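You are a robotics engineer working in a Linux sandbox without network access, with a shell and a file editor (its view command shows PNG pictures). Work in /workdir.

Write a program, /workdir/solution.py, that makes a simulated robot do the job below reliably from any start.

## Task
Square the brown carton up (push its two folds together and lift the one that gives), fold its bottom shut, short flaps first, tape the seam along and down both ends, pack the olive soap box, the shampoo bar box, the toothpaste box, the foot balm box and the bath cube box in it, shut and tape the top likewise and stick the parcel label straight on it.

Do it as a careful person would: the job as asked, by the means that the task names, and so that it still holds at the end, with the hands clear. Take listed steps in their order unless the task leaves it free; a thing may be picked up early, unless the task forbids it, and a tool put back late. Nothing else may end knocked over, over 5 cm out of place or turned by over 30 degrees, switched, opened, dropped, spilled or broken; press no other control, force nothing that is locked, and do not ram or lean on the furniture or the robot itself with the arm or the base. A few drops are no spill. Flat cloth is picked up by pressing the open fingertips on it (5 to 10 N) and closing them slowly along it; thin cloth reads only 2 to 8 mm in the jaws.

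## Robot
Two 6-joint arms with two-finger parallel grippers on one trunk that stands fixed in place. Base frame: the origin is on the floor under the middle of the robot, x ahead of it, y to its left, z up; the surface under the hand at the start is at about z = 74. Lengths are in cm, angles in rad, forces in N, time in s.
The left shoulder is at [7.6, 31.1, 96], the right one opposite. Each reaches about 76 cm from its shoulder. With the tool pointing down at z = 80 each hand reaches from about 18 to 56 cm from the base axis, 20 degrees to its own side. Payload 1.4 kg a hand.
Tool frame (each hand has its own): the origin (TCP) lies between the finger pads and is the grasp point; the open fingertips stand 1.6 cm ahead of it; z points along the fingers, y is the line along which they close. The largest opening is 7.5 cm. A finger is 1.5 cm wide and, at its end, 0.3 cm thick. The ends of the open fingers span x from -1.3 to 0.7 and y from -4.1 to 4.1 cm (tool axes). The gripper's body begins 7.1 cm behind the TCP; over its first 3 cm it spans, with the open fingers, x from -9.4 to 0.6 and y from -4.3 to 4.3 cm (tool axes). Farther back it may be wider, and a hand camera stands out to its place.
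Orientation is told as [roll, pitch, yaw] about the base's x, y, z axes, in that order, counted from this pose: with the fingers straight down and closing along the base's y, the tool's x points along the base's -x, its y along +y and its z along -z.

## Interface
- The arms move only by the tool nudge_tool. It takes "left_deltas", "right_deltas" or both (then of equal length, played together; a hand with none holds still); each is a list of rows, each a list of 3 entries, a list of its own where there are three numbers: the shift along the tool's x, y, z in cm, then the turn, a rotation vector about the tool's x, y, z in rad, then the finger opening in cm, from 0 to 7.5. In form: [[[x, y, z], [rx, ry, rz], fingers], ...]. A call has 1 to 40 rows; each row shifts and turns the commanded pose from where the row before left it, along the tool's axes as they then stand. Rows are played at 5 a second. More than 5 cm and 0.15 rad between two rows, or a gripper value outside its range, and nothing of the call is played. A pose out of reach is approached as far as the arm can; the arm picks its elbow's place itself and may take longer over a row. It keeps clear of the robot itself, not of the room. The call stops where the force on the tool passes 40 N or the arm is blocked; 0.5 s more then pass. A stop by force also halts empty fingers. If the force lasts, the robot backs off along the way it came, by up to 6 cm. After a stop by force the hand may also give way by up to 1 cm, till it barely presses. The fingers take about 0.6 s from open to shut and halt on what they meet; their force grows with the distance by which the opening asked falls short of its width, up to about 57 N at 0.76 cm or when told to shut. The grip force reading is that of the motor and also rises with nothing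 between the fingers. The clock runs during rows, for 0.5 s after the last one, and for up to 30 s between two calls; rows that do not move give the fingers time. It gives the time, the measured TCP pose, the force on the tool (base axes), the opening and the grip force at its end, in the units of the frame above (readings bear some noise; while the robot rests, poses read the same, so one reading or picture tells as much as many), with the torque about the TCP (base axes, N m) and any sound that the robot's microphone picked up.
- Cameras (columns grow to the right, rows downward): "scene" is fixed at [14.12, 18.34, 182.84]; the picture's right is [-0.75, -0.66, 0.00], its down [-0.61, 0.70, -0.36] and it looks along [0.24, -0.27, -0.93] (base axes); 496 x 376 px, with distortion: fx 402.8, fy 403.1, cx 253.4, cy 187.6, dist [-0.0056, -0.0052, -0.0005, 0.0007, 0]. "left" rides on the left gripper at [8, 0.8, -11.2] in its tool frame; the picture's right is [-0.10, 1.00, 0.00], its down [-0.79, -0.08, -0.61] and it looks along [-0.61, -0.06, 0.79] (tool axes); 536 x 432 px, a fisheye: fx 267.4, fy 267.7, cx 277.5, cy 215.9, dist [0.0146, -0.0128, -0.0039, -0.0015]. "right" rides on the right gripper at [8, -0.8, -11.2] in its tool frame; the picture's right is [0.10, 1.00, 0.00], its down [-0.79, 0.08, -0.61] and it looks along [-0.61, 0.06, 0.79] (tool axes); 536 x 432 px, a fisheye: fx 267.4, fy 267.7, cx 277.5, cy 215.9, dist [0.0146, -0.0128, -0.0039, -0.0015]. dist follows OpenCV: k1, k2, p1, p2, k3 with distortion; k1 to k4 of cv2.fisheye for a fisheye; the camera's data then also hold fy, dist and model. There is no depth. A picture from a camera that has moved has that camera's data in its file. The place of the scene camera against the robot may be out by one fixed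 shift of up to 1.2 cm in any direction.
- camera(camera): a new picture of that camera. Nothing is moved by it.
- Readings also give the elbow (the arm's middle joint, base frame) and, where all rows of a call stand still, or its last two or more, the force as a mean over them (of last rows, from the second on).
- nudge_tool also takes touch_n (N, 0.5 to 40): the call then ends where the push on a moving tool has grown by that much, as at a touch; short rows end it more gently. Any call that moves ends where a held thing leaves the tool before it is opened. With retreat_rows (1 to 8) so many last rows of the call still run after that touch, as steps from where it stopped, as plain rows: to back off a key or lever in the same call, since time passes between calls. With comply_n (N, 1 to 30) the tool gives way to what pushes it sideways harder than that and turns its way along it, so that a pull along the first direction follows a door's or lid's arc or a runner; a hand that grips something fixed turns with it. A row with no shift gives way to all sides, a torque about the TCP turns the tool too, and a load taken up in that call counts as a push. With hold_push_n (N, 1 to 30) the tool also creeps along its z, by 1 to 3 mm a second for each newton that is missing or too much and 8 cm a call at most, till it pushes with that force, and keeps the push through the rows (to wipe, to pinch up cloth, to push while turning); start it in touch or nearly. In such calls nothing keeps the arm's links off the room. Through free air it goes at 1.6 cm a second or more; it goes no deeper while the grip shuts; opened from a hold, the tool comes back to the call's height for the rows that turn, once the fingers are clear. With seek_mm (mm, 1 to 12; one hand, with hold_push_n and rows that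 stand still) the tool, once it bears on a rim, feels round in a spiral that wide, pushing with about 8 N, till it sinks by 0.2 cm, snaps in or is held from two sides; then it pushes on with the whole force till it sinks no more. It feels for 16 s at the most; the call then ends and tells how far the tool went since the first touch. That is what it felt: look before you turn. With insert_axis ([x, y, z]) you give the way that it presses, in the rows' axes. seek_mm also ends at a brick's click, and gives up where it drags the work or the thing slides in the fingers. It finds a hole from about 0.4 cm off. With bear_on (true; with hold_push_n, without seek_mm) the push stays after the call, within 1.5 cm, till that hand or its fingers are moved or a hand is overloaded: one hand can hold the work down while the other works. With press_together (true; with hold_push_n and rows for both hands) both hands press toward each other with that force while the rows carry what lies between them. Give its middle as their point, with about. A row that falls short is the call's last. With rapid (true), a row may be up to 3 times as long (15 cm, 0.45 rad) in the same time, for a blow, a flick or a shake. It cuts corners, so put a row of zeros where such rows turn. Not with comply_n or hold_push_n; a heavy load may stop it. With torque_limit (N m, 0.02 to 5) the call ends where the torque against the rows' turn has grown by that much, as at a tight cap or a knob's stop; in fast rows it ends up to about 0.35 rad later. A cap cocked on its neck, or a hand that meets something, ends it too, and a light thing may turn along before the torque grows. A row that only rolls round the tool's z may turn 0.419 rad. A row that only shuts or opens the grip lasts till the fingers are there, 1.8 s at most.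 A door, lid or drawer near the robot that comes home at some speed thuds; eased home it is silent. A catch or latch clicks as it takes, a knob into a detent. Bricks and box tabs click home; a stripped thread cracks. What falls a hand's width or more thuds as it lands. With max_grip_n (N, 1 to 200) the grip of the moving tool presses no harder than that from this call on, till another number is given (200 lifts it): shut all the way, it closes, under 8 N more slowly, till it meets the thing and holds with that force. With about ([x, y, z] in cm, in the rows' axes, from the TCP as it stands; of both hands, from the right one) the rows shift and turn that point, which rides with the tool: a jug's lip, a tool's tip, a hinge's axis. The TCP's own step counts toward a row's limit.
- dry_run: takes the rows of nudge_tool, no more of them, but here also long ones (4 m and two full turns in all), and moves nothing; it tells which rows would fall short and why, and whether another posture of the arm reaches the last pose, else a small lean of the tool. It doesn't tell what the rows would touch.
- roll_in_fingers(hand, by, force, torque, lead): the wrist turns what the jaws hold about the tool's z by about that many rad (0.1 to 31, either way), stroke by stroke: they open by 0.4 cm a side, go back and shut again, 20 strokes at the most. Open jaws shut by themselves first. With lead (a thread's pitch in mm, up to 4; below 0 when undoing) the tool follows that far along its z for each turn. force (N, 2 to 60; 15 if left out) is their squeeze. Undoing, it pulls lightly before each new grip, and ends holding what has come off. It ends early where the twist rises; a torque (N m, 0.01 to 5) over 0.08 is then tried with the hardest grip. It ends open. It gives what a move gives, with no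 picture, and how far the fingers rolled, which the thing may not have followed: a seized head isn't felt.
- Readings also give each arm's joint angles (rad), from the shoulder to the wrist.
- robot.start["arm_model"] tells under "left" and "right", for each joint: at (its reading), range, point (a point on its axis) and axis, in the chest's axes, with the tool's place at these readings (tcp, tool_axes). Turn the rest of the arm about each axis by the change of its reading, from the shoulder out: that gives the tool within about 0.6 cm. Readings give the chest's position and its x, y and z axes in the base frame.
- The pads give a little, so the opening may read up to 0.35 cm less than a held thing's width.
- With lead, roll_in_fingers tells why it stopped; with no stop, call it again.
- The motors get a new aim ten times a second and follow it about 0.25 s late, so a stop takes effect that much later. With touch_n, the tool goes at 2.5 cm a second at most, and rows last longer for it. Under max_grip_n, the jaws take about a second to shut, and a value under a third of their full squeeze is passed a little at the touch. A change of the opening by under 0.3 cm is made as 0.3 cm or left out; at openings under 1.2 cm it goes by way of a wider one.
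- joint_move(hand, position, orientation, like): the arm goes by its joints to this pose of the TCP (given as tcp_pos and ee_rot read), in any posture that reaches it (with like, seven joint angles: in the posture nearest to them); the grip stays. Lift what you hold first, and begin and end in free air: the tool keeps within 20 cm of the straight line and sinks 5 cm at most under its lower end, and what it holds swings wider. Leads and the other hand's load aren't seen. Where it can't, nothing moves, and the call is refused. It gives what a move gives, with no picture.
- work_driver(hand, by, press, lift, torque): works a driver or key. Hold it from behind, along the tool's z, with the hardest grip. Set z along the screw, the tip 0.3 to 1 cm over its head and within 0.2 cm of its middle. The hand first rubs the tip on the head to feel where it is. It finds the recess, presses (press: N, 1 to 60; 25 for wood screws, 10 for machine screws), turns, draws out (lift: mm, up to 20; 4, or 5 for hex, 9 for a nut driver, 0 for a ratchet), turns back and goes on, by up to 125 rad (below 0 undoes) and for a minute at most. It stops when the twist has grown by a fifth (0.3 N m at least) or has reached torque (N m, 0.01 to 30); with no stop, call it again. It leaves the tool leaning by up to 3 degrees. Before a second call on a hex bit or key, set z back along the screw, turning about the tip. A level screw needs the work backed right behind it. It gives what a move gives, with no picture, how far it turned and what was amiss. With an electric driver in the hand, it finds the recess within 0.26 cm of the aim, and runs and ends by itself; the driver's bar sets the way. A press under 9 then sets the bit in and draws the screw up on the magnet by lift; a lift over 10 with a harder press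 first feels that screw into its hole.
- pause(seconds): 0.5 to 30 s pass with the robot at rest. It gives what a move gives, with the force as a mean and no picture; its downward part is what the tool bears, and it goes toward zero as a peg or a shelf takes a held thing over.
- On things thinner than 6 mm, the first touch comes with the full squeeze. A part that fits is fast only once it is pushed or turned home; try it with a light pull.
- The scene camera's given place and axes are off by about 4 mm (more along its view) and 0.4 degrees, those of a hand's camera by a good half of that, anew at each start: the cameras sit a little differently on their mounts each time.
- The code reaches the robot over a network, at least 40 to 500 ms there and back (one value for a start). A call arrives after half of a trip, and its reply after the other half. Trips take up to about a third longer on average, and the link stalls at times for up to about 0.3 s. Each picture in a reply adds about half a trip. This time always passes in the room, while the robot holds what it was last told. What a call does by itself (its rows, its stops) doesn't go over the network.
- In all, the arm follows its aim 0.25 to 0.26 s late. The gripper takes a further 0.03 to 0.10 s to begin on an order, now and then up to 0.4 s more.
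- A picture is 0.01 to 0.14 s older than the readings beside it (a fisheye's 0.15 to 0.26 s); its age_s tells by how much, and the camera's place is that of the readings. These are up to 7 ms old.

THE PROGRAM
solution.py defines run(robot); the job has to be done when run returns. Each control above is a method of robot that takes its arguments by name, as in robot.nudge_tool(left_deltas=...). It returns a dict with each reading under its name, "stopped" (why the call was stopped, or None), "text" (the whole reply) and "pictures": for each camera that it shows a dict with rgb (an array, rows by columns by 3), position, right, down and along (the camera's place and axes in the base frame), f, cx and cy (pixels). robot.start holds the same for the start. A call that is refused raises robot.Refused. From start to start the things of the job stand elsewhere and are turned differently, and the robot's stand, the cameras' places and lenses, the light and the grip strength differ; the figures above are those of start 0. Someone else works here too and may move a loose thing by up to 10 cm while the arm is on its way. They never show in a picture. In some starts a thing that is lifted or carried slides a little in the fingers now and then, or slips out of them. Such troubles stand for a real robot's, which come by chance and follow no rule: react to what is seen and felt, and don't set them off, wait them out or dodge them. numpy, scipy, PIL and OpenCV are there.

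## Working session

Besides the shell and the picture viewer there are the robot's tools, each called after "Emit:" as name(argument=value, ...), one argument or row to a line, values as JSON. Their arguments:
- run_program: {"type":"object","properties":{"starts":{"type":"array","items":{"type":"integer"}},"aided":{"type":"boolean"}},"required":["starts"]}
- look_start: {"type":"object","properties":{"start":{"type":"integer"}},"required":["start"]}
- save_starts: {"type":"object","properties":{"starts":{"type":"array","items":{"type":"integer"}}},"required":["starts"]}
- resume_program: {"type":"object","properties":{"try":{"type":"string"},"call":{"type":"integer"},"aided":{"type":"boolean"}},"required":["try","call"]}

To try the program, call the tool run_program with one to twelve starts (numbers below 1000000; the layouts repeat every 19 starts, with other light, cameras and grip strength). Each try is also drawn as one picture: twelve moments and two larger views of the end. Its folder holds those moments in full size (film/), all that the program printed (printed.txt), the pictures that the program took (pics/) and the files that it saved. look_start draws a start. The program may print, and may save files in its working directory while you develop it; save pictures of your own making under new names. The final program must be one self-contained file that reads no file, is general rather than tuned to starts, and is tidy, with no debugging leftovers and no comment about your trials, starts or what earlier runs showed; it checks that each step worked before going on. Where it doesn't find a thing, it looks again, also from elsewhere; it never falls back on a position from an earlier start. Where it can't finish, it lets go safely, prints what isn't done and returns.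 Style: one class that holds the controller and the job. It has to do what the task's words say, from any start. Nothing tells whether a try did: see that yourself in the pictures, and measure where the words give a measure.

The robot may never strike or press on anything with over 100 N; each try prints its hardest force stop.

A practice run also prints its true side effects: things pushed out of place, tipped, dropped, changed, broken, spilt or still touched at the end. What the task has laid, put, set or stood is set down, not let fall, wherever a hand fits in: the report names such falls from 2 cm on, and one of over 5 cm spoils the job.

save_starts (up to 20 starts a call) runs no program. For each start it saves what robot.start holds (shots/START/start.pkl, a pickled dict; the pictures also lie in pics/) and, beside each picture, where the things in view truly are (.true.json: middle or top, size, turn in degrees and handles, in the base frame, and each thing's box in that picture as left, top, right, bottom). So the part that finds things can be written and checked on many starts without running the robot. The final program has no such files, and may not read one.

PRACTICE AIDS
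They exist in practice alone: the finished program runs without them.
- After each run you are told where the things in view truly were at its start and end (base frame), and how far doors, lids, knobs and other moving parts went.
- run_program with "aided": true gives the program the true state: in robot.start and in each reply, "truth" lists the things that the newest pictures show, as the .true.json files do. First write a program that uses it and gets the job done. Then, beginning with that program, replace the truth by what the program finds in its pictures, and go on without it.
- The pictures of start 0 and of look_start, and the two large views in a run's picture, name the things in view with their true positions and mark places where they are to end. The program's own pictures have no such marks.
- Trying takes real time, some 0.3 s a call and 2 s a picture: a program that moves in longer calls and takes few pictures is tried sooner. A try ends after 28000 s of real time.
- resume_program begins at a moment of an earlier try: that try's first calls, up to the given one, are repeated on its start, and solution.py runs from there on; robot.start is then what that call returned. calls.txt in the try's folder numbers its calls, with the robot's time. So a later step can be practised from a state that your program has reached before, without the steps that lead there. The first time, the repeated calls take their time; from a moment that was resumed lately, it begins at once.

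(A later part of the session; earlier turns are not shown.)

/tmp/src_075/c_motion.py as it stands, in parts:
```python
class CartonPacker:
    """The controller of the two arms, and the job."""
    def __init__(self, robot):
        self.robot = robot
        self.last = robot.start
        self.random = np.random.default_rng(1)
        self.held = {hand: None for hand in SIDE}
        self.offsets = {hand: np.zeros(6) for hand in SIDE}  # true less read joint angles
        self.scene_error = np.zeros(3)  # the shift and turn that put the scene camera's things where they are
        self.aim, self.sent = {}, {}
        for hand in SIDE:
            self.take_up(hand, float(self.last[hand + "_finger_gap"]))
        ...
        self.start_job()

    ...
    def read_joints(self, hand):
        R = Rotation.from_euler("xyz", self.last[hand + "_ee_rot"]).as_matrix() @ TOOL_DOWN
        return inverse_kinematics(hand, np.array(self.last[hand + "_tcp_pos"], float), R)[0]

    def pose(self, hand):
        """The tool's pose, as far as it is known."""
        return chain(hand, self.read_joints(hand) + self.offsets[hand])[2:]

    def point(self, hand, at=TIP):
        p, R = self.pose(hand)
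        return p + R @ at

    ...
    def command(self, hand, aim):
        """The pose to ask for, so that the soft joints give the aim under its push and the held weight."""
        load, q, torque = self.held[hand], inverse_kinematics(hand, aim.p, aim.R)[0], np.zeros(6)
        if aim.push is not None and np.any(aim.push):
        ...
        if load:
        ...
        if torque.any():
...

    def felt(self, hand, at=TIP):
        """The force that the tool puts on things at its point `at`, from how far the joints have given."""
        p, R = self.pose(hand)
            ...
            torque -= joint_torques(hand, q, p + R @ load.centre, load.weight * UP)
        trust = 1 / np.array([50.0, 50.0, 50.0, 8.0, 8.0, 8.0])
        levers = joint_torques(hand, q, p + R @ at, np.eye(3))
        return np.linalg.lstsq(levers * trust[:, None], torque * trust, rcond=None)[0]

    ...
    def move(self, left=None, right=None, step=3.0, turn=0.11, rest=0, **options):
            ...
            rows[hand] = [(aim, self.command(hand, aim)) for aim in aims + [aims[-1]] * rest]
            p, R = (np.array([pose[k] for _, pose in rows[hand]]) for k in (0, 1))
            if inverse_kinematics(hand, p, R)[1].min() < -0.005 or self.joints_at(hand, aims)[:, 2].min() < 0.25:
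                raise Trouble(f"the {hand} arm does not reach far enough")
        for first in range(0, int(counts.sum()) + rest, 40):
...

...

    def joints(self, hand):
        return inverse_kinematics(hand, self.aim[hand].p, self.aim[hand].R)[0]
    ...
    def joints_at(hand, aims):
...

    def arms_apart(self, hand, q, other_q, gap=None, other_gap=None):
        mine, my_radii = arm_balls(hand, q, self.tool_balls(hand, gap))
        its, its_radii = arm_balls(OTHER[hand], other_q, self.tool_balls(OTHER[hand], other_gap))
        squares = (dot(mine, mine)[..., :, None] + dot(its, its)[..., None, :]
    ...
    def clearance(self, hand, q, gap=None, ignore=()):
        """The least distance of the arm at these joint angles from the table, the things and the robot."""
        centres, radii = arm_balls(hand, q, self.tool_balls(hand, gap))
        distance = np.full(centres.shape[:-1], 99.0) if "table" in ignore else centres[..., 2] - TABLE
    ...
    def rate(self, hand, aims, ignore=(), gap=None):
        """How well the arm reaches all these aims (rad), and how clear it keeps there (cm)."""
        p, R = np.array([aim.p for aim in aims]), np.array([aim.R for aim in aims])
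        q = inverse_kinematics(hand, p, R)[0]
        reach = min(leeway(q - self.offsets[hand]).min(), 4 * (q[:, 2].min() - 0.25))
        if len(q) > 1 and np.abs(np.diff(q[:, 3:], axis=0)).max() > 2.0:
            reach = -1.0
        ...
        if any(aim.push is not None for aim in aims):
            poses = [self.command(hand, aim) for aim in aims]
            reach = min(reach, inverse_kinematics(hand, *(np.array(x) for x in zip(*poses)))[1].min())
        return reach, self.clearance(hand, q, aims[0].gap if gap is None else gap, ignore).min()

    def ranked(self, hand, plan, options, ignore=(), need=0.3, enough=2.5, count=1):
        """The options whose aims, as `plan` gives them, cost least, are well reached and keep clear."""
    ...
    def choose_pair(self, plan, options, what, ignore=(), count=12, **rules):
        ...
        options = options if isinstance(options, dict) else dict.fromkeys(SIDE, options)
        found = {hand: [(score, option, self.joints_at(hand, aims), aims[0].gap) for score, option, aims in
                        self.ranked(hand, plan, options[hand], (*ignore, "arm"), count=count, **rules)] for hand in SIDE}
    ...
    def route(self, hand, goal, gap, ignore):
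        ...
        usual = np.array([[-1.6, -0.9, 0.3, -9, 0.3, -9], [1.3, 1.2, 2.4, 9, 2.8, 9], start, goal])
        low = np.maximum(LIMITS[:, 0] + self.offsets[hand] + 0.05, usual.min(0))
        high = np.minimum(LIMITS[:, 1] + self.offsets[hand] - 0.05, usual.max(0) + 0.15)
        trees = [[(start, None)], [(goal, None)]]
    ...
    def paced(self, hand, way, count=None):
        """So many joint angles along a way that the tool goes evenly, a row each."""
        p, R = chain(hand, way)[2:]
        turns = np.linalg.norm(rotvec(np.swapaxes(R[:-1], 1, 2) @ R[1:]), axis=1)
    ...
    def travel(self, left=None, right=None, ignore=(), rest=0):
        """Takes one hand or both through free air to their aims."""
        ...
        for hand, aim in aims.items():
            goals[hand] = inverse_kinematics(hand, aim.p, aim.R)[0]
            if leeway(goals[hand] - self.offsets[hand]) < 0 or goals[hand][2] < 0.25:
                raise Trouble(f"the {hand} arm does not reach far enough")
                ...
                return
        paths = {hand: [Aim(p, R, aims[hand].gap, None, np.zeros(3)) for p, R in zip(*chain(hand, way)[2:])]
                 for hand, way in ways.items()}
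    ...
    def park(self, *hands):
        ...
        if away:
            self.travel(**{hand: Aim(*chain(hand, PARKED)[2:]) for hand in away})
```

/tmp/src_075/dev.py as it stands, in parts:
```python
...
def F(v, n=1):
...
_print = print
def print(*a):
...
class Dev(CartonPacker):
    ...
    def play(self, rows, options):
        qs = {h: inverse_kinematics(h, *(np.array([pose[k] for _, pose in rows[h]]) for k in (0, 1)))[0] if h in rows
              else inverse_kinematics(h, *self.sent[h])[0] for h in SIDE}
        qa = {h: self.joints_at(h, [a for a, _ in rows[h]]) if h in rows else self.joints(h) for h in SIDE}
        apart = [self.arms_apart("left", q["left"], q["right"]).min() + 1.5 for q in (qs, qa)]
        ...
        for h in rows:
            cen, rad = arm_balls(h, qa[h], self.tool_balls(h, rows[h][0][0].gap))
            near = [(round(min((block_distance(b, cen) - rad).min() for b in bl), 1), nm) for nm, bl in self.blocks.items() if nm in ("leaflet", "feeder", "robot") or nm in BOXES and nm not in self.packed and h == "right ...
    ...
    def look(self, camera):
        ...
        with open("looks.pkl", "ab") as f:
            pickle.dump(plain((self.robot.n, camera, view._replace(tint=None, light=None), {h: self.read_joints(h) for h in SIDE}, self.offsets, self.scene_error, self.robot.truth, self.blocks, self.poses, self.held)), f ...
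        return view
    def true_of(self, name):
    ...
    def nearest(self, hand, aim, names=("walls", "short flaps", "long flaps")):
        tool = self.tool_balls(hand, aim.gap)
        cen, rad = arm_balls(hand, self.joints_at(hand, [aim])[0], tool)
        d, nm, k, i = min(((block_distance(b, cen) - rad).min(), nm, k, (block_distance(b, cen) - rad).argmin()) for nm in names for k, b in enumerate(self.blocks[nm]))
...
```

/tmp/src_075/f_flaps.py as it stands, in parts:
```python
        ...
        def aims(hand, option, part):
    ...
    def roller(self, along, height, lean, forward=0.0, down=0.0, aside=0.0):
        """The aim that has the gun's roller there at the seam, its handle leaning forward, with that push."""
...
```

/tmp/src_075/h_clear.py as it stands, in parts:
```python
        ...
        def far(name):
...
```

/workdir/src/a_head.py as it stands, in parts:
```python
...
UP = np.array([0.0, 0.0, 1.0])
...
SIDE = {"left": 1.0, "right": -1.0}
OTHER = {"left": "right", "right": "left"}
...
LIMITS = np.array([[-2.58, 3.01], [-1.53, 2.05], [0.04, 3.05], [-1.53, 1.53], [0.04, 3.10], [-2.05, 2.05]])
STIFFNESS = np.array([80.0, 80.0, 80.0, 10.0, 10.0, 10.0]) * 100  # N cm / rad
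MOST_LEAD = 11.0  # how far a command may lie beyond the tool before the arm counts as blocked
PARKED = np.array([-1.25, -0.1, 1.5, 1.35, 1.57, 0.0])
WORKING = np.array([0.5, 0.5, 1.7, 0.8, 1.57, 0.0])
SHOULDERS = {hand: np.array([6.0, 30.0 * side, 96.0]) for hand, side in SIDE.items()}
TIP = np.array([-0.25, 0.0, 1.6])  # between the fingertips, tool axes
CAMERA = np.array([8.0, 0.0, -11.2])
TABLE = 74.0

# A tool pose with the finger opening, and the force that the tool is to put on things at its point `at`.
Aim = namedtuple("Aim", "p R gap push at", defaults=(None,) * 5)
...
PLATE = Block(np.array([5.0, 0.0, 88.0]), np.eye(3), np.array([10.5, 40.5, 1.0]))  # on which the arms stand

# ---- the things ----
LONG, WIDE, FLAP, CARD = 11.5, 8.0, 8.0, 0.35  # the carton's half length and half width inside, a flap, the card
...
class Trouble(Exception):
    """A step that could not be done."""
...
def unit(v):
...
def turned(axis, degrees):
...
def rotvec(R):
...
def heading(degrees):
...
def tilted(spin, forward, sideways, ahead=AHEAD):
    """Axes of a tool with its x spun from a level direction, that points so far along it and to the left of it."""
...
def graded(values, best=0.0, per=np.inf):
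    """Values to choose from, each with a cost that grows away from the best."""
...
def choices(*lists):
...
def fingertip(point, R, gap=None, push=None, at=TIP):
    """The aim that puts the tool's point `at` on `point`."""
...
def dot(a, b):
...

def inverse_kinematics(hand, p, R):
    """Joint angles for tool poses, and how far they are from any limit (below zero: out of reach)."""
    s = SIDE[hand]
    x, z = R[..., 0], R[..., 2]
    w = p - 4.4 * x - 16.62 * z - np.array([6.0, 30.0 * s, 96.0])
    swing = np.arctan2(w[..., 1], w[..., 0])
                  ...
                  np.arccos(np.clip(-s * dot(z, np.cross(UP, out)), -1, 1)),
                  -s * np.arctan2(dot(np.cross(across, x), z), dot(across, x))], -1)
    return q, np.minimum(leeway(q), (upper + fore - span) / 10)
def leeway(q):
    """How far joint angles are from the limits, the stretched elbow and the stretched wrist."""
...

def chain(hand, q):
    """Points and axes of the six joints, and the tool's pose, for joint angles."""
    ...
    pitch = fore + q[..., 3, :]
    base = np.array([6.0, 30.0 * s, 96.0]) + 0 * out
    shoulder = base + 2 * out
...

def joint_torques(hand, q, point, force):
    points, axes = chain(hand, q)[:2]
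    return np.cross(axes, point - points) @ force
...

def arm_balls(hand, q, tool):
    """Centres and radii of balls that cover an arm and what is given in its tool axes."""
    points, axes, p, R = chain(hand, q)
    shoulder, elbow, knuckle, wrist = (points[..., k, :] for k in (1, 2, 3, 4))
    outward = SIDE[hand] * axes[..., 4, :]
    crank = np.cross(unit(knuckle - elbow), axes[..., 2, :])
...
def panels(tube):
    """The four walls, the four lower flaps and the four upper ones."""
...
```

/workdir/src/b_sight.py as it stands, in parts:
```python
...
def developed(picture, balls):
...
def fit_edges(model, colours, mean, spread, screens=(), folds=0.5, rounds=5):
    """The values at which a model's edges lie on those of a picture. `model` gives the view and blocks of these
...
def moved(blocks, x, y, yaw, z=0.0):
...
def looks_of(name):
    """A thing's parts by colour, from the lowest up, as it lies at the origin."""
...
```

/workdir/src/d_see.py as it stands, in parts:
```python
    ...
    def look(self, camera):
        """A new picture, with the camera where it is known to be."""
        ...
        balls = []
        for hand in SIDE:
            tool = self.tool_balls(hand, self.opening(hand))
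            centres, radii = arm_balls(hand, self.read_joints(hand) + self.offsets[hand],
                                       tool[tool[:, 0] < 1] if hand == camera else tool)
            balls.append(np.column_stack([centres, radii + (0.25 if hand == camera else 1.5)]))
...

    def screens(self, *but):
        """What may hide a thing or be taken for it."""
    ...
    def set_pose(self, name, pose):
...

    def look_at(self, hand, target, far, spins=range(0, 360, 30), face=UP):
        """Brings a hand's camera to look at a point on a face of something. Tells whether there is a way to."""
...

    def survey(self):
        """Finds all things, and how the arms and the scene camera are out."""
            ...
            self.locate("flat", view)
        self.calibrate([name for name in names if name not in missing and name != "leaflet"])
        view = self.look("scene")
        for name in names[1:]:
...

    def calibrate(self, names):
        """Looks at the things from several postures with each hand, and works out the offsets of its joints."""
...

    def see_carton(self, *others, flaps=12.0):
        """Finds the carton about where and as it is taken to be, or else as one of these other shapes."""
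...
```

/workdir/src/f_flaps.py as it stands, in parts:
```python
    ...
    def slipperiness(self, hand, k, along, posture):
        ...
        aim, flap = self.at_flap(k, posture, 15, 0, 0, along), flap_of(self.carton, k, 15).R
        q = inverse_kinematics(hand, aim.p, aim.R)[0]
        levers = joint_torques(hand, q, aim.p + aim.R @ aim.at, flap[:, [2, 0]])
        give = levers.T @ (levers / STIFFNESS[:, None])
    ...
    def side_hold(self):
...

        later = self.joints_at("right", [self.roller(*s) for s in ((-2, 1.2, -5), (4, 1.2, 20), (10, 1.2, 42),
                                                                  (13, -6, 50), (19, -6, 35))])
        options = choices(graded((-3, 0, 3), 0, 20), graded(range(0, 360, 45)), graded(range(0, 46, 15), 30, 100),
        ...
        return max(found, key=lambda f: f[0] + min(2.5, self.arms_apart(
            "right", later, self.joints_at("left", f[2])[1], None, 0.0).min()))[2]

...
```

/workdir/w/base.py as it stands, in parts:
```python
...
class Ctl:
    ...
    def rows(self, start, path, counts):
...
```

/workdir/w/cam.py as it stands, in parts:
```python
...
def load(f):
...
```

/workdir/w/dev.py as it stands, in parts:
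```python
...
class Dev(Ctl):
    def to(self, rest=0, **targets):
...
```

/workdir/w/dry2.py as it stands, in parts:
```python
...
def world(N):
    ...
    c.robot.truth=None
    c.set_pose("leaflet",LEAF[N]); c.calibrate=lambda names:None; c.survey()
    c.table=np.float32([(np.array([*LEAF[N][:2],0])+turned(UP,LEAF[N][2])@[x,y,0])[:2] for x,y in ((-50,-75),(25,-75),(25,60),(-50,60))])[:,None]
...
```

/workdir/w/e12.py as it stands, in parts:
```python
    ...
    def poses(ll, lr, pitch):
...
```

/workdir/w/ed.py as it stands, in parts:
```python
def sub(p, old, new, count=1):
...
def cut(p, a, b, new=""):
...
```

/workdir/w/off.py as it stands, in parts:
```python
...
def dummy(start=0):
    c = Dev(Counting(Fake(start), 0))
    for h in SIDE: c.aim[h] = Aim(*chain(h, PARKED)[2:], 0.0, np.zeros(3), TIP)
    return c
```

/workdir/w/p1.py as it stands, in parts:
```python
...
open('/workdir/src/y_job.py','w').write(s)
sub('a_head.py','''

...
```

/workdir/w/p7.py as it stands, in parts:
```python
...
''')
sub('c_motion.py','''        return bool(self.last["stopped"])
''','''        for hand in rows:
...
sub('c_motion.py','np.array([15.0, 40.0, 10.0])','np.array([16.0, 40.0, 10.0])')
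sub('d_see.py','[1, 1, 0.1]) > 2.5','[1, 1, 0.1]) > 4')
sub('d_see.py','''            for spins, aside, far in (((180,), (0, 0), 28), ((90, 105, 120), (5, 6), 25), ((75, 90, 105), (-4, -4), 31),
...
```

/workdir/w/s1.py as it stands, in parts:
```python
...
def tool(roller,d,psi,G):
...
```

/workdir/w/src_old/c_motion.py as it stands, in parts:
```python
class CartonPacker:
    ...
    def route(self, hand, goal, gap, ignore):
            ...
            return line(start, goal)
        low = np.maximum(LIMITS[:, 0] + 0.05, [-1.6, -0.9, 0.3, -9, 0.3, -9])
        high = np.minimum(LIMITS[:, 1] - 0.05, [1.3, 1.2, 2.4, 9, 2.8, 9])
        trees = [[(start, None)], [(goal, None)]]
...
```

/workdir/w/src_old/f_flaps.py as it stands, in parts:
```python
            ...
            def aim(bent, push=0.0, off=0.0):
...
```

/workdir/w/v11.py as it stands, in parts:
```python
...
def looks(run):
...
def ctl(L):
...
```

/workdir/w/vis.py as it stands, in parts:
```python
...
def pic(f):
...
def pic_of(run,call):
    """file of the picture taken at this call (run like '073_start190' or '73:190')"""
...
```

```bash
cd /workdir/w; cat > /tmp/p.py <<'E'
from ed import *
import re
A='a_head.py'
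sub(A,'WORKING = np.array([0.5, 0.5, 1.7, 0.8, 1.57, 0.0])','WORKING = np.array([0.0, 0.5, 1.7, 0.8, 1.57, 0.0])')
sub(A,'''# A tool pose with''','''# An arm: which side it is on, its shoulder, its true less its read joint angles, and how far its camera sits from
# its given place (tool axes).
Arm = namedtuple("Arm", "side shoulder offsets eye")
AS_READ = {hand: Arm(side, SHOULDERS[hand], np.zeros(6), np.zeros(3)) for hand, side in SIDE.items()}
# A tool pose with''')
sub(A,'''def inverse_kinematics(hand, p, R):''','''def inverse_kinematics(arm, p, R):''')
sub(A,'''    s = SIDE[hand]
    x, z = R[..., 0], R[..., 2]
    w = p - 4.4 * x - 16.62 * z - np.array([6.0, 30.0 * s, 96.0])''','''    s, x, z = arm.side, R[..., 0], R[..., 2]
    w = p - 4.4 * x - 16.62 * z - arm.shoulder''')
cut(A,'''                  -s * np.arctan2(dot(np.cross(across, x), z), dot(across, x))], -1)''','''def chain(''','''                  -s * np.arctan2(dot(np.cross(across, x), z), dot(across, x))], -1) - arm.offsets
    stretch = np.minimum((upper + fore - span) / 10, 0.64 * (q[..., 2] - crank) * np.abs(q[..., 2] - crank))
    stops = np.minimum(q - LIMITS[:, 0], LIMITS[:, 1] - q).min(-1)
    return q, np.minimum.reduce([stops, stretch, np.sin(q[..., 4]) - 0.12])


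''')
sub(A,'''def chain(hand, q):''','def chain(arm, q):')
sub(A,'''    s = SIDE[hand]
    q = np.asarray(q, float)[..., None]''','''    s, q = arm.side, (q + arm.offsets)[..., None]''')
sub(A,'base = np.array([6.0, 30.0 * s, 96.0]) + 0 * out','base = arm.shoulder + 0 * out')
sub(A,'''def joint_torques(hand, q, point, force):
    points, axes = chain(hand, q)[:2]''','''def joint_torques(arm, q, point, force):
    points, axes = chain(arm, q)[:2]''')
sub(A,'def arm_balls(hand, q, tool):','def arm_balls(arm, q, tool):')
sub(A,'points, axes, p, R = chain(hand, q)','points, axes, p, R = chain(arm, q)')
sub(A,'outward = SIDE[hand] * axes','outward = arm.side * axes')
C='c_motion.py'
cut(C,'        self.offsets = {hand','        self.aim, self.sent = {}','        self.arms = dict(AS_READ)\n')
sub(C,'return inverse_kinematics(hand, np.array(self.last[hand + "_tcp_pos"], float), R)[0]','return inverse_kinematics(AS_READ[hand], np.array(self.last[hand + "_tcp_pos"], float), R)[0]')
sub(C,'chain(hand, self.read_joints(hand) + self.offsets[hand])[2:]','chain(self.arms[hand], self.read_joints(hand))[2:]')
cut(C,'        load, q, torque = self.held[hand]','    def felt(','''        arm, load, torque = self.arms[hand], self.held[hand], np.zeros(6)
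        q = inverse_kinematics(arm, aim.p, aim.R)[0]
        if aim.push is not None and np.any(aim.push):
            torque += joint_torques(arm, q, aim.p + aim.R @ (TIP if aim.at is None else aim.at), aim.push)
        if load:
            torque += joint_torques(arm, q, aim.p + aim.R @ load.centre, load.weight * UP)
        if torque.any():
            torque *= min(1.0, MOST_LEAD / max(np.linalg.norm(chain(arm, q + torque / STIFFNESS)[2] - aim.p), 1.0))
        return chain(AS_READ[hand], q + torque / STIFFNESS)[2:]

''')
cut(C,'''        p, R = self.pose(hand)
        q = inverse_kinematics(hand, p, R)[0]''','''        trust = 1 /''','''        arm, load, q, (p, R) = self.arms[hand], self.held[hand], self.read_joints(hand), self.pose(hand)
        torque = (inverse_kinematics(AS_READ[hand], *self.sent[hand])[0] - q) * STIFFNESS
        if load:
            torque -= joint_torques(arm, q, p + R @ load.centre, load.weight * UP)
''')
sub(C,'levers = joint_torques(hand, q,','levers = joint_torques(arm, q,')
cut(C,'''            p, R = (np.array([pose[k] for _, pose in rows[hand]])''','''                raise Trouble(f"the {hand} arm does not reach''','''            if min(self.reach(hand, *zip(*(pose for _, pose in rows[hand]))), self.solved(hand, aims)[1].min()) < -0.005:
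''')
cut(C,'''    def joints(self, hand):''','''    def arms_apart(''','''    def solved(self, hand, aims):
        """The joint angles for these aims, and how far they are from any limit."""
        return inverse_kinematics(self.arms[hand], np.array([aim.p for aim in aims]), np.array([aim.R for aim in aims]))

    @staticmethod
    def reach(hand, places, axes):
        """How far from any limit these commands keep."""
        return inverse_kinematics(AS_READ[hand], np.array(places), np.array(axes))[1].min()

    def joints(self, hand):
        return self.solved(hand, [self.aim[hand]])[0][0]

''')
sub(C,'mine, my_radii = arm_balls(hand, q,','mine, my_radii = arm_balls(self.arms[hand], q,')
sub(C,'arm_balls(OTHER[hand], other_q,','arm_balls(self.arms[OTHER[hand]], other_q,')
sub(C,'centres, radii = arm_balls(hand, q,','centres, radii = arm_balls(self.arms[hand], q,')
cut(C,'''        p, R = np.array([aim.p for aim in aims]), np.array([aim.R for aim in aims])
        q = inverse''','''        if len(q) > 1 and''','''        q, margins = self.solved(hand, aims)
        reach = margins.min()
''')
cut(C,'''            poses = [self.command(hand, aim) for aim in aims]
            reach''','''        return reach, self.clearance''','''            reach = min(reach, self.reach(hand, *zip(*(self.command(hand, aim) for aim in aims))))
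''')
sub(C,'self.joints_at(hand, aims), aims[0].gap)','self.solved(hand, aims)[0], aims[0].gap)')
sub(C,'LIMITS[:, 0] + self.offsets[hand] + 0.05','LIMITS[:, 0] + 0.05')
sub(C,'LIMITS[:, 1] + self.offsets[hand] - 0.05','LIMITS[:, 1] - 0.05')
sub(C,'p, R = chain(hand, way)[2:]','p, R = chain(self.arms[hand], way)[2:]')
sub(C,'''            goals[hand] = inverse_kinematics(hand, aim.p, aim.R)[0]
            if leeway(goals[hand] - self.offsets[hand]) < 0 or goals[hand][2] < 0.25:''','''            goals[hand], margin = inverse_kinematics(self.arms[hand], aim.p, aim.R)
            if margin < 0:''')
sub(C,'zip(*chain(hand, way)[2:])','zip(*chain(self.arms[hand], way)[2:])')
sub(C,'Aim(*chain(hand, PARKED)[2:])','Aim(*chain(self.arms[hand], PARKED)[2:])')
Fl='f_flaps.py'
sub(Fl,'''        q = inverse_kinematics(hand, aim.p, aim.R)[0]
        levers = joint_torques(hand, q,''','''        levers = joint_torques(self.arms[hand], self.solved(hand, [aim])[0][0],''')
sub(Fl,'''self.joints_at("right", [self.roller(*s) for s in ((-2, 1.2, -5), (4, 1.2, 20), (10, 1.2, 42),
                                                                  (13, -6, 50), (19, -6, 35))])''','''self.solved("right", [self.roller(*s) for s in ((-2, 1.2, -5), (4, 1.2, 20), (10, 1.2, 42),
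                                                                (13, -6, 50), (19, -6, 35))])[0]''')
sub(Fl,'self.joints_at("left", f[2])[1]','self.solved("left", f[2])[0][1]')
S='d_see.py'
cut(S,'''            centres, radii = arm_balls(hand, self.read_joints(hand) + self''','''    def screens(''','''            centres, radii = arm_balls(self.arms[hand], self.read_joints(hand),
                                       tool[tool[:, 0] < 1] if hand == camera else tool)
            balls.append(np.column_stack([centres, radii + (0.25 if hand == camera else 1.5)]))
        view = developed(picture, np.vstack(balls))
        if camera == "scene":
            return view
        (read_p, read_R), (p, R) = chain(AS_READ[camera], self.read_joints(camera))[2:], self.pose(camera)
        return view._replace(position=p + R @ ((view.position - read_p) @ read_R + self.arms[camera].eye),
                             R=R @ read_R.T @ view.R)

''')
cut(S,'    def look_at(','    def survey(','''    def look_at(self, hand, target, far, like=(180, 10, 0), face=UP):
        """Brings a hand's camera to look at a point on a face of something, in a posture like the given one.
        Tells whether there is a way to."""
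        sight = heading(25 if face[2] else 39) @ [[0, 0, 1], [-1, 0, 0], [0, 0, 0]]

        def axes(*posture):
            return tilted(*posture, unit((target - SHOULDERS[hand]) * [1, 1, 0]))

        def plan(_, *posture):
            return [fingertip(target - far * axes(*posture) @ sight, axes(*posture), 7.5, None, CAMERA)]

        options = choices(graded(range(0, 360, 30), like[0], 100), graded(range(-30, 61, 15), like[1], 60),
                          graded(range(-50, 51, 25), like[2], 80))
        options = [(cost, posture) for cost, posture in options if -axes(*posture) @ sight @ face > 0.3 + 0.2 * face[2]]
        found = self.ranked(hand, plan, options, need=2.0, enough=4.0)
        if found:
            self.travel(**{hand: found[0][2][0]}, rest=2)
        return bool(found)

''')
sub(S,'''        self.calibrate([name for name in names if name not in missing and name != "leaflet"])
''','''        for hand in SIDE:
            self.calibrate(hand, [name for name in names if name not in missing and name != "leaflet"])
            self.park(hand)
''')
cut(S,'    def calibrate(','    def see_carton(','''    def calibrate(self, hand, names):
        """Looks at the things in several postures, and works out how the arm differs from its readings."""
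        parts = [(colour, block) for name in names if name != "flat" for colour, blocks in looks_of(name)
                 for block in moved(blocks, *self.poses[name])] + [("card", block) for block in panels(self.carton)]
        colours, blocks = zip(*parts)
        side, sightings, errors = SIDE[hand], [], np.zeros(12)

        def arm_with(values):
            """The arm for errors that are counted in their usual sizes. Its tool is near to where it is read."""
            offsets = np.radians([0, 0.4, 0.6, 0, 0, 0] + values[:6] * [0.8, 0.6, 0.6, 3.5, 1.7, 1.7])
            astray = chain(AS_READ[hand], WORKING + offsets)[2] - chain(AS_READ[hand], WORKING)[2]
            return Arm(side, SHOULDERS[hand] - astray + values[6:9] * [0.9, 1.0, 0.3], offsets, 0.25 * values[9:])

        def misses(values):
            arm, (q, seen_p, seen_R, weights) = arm_with(values), map(np.array, zip(*sightings))
            p, R = chain(arm, q)[2:]
            off = np.hstack([p + R @ arm.eye - seen_p, np.degrees(rotvec(R @ np.swapaxes(seen_R, 1, 2)))])
            off = np.einsum("nij,nj->ni", weights, off)
            return np.append(values, off / (1 + dot(off, off)[:, None] / 16) ** 0.4)

        middle = np.array([*self.carton.centre[:2], TABLE]) + [0, 6 * side, 0]
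        for *like, x, y, far in SIGHTINGS:
            if not self.look_at(hand, middle + [x, side * y, 0], far, like):
                continue
            view, (p, R) = self.look(hand), self.pose(hand)
            p = p + R @ self.arms[hand].eye

            def model(values):
                twist, tcp = cv2.Rodrigues(np.radians(values[3:]))[0], p + values[:3]
                balls = np.column_stack([tcp + (view.balls[:, :3] - p) @ twist.T, view.balls[:, 3]])
                return view._replace(position=tcp + twist @ (view.position - p), R=twist @ view.R, balls=balls), blocks

            fit = fit_edges(model, colours, np.zeros(6), [1.0] * 3 + [3.5] * 3, [PLATE], folds=0.3, rounds=7)
            print("   calibrate", hand, F(fit.values), F(fit.support, 2), fit.count)  #dbg
            if fit.support > 0.6 and fit.count > 80:
                spread = fit.covariance + np.diag([0.12] * 3 + [0.25] * 3) ** 2
                sightings.append((self.read_joints(hand), p + fit.values[:3],
                                  cv2.Rodrigues(np.radians(fit.values[3:]))[0] @ R, np.linalg.inv(np.linalg.cholesky(spread))))
                errors, q = least_squares(misses, errors).x, self.joints(hand)
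                self.arms[hand] = arm_with(errors)
                self.aim[hand] = Aim(*chain(self.arms[hand], q)[2:], self.aim[hand].gap, np.zeros(3), TIP)
        if len(sightings) < 4:
            raise Trouble(f"the {hand} hand's camera does not show the things as they are expected")
        print("   offsets", F(errors), "misses", F(np.linalg.norm(misses(errors)[12:].reshape(-1, 6), axis=1)))  #dbg

''')
sub(A,'''# ---- the things ----''','''# The postures (spin, forward, sideways) in which a hand's camera looks at the flat carton, where, and from how far.
SIGHTINGS = ((180, 0, 0, 0, 0, 28), (120, 0, -25, 5, 6, 25), (90, 15, 0, -4, -4, 30), (90, 45, 25, 6, 0, 26),
             (150, 30, 25, 8, -4, 26), (180, -15, 0, 6, 10, 24), (210, 30, -25, 8, 12, 26), (270, 45, -25, 3, -3, 27),
             (270, 15, 0, -5, 6, 30), (240, 0, 25, 0, 0, 26), (180, 15, 0, 12, 20, 32))

# ---- the things ----''')
D='dev.py'
sub(D,'''inverse_kinematics(h, *(np.array([pose[k]''','''inverse_kinematics(AS_READ[h], *(np.array([pose[k]''')
sub(D,'inverse_kinematics(h, *self.sent[h])','inverse_kinematics(AS_READ[h], *self.sent[h])')
sub(D,'self.joints_at(h, [a for a, _ in rows[h]])','self.solved(h, [a for a, _ in rows[h]])[0]')
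sub(D,'arm_balls(h, qa[h]','arm_balls(self.arms[h], qa[h]')
sub(D,'self.offsets, self.scene_error, self.robot.truth','self.arms, None, self.robot.truth')
sub(D,'arm_balls(hand, self.joints_at(hand, [aim])[0], tool)','arm_balls(self.arms[hand], self.solved(hand, [aim])[0][0], tool)')
E
PYTHONPATH=.:$PYTHONPATH python3 /tmp/p.py; sed -i 's/chain(h, PARKED)/chain(AS_READ[h], PARKED)/' off.py; sed -i 's/inverse_kinematics(h,/inverse_kinematics(AS_READ[h],/; s/arm_balls(h,/arm_balls(AS_READ[h],/' vis.py; sed -i 's/lambda names:None/lambda h,names:None/' dry2.py; grep -n "joints_at\|offsets\[" ../src/*.py | cut -c1-150
cat > c5.py <<'E'
"""replay calibrate on run 076 pictures with the new model; test on the other looks"""
from v11 import *
import off; _print=off._print; off.print=lambda *a: None
D=pickle.load(open('err2.pkl','rb'))
for run in D:
    Ls=looks(run)
    for hand in SIDE:
        X={x[1]:x for x in D[run] if x[0]==hand}; ns=sorted(n for n in Ls if Ls[n][1]==hand); use=ns[:7]+ns[-4:]
        c=ctl(Ls[ns[0]]); c.set_pose("flat",c.poses["flat"]); it=iter(use); cur={}
        def look_at(*a,**k): cur['n']=next(it); return True
        c.look_at=look_at; c.read_joints=lambda h: Ls[cur['n']][3][h]
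        class Rb:
            n=0; truth=None
            def camera(s,camera): return {"pictures":{camera:pic(pic_of(run,cur['n']))}}
        c.robot=Rb(); c.look=lambda cam: CartonPacker.look(c,cam)
        c.calibrate(hand,[n for n in c.poses if n!="leaflet"])
        T={}
        for L in Ls.values():
            for t in L[6] or []: T[t["name"]]=t
        c.robot.truth=list(T.values()); tf=c.true_of("flat"); ef=c.poses["flat"]; turn=turned(UP,ef[2]-tf[2])
        arm=c.arms[hand]; E=[]
        for n,x in X.items():
            if n in use: continue
            p,R=chain(arm,x[2])[2:]; P=turn@(x[3]-[*tf[:2],0])+[*ef[:2],0]
            E.append([*(p+R@arm.eye-P),*np.degrees(rotvec(R@(turn@x[4]).T))])
        E=np.array(E); _print(run[-3:],hand[0],"scene",F(ef-tf),F(np.degrees(arm.offsets)),F(arm.shoulder-SHOULDERS[hand]),F(arm.eye),"mean",F(E.mean(0)[:3]),"rms",F(np.sqrt(np.median(E**2,0))*1.48,2),"max",F(np.sort(np.linalg.norm(E[:,:3],axis=1))[-3:]))
E
python3 c5.py
```

```text
../src/b_sight.py:158:        line = pixels[:, None] + offsets[:, None] * across[:, None]
193 l scene (1.1 -0.2 -0.2) (0.7 0.9 0.7 4.1 2.3 -2.5) (3.0 -0.2 0.2) (-0.0 -0.2 0.1) mean (-0.1 0.1 0.0) rms (0.18 0.27 0.19 0.15 0.65 0.23) max (0.4 0.5 0.5)
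193 r scene (1.1 -0.2 -0.2) (-0.3 -0.5 0.7 -2.0 1.1 1.3) (0.5 0.3 0.0) (0.1 -0.0 -0.1) mean (-0.1 -0.0 0.2) rms (0.17 0.20 0.38 0.17 0.41 0.32) max (0.6 0.7 1.3)
199 l scene (0.5 -0.5 1.8) (-0.7 0.1 0.4 4.3 -0.4 -1.3) (2.0 -0.9 -0.2) (-0.3 0.0 0.2) mean (0.5 -0.1 -0.0) rms (0.63 0.27 0.09 0.35 0.48 1.77) max (0.8 0.9 1.2)
199 r scene (0.5 -0.5 1.8) (1.7 0.4 0.8 -2.5 2.0 -1.3) (0.5 -1.0 0.6) (-0.4 -0.0 0.2) mean (-0.2 -0.1 0.0) rms (0.37 0.13 0.09 0.31 0.46 1.18) max (0.5 0.5 0.5)
200 l scene (-0.1 0.3 0.0) (0.1 0.8 0.8 1.6 -1.0 0.6) (1.2 0.8 0.5) (0.3 -0.1 -0.1) mean (0.1 0.1 0.2) rms (0.12 0.15 0.21 0.31 0.55 0.75) max (0.5 0.5 0.6)
200 r scene (-0.1 0.3 0.0) (-0.6 -0.3 0.8 1.1 -1.5 -1.0) (0.6 0.3 0.1) (-0.1 0.0 0.1) mean (-0.2 0.1 0.1) rms (0.19 0.14 0.21 0.26 0.38 0.33) max (0.4 0.4 0.5)
203 l scene (1.1 0.5 1.0) (-0.5 0.4 0.1 -6.3 0.3 0.5) (-1.8 0.1 0.5) (-0.1 -0.1 -0.0) mean (0.1 -0.0 0.0) rms (0.24 0.09 0.15 0.17 0.34 1.22) max (0.4 0.5 0.8)
203 r scene (1.1 0.5 1.0) (-0.1 -0.1 0.9 2.8 -1.4 2.2) (2.6 -0.1 0.1) (0.0 0.2 -0.1) mean (-0.3 -0.1 -0.1) rms (0.46 0.13 0.23 0.37 0.40 0.94) max (0.6 0.6 0.8)
```

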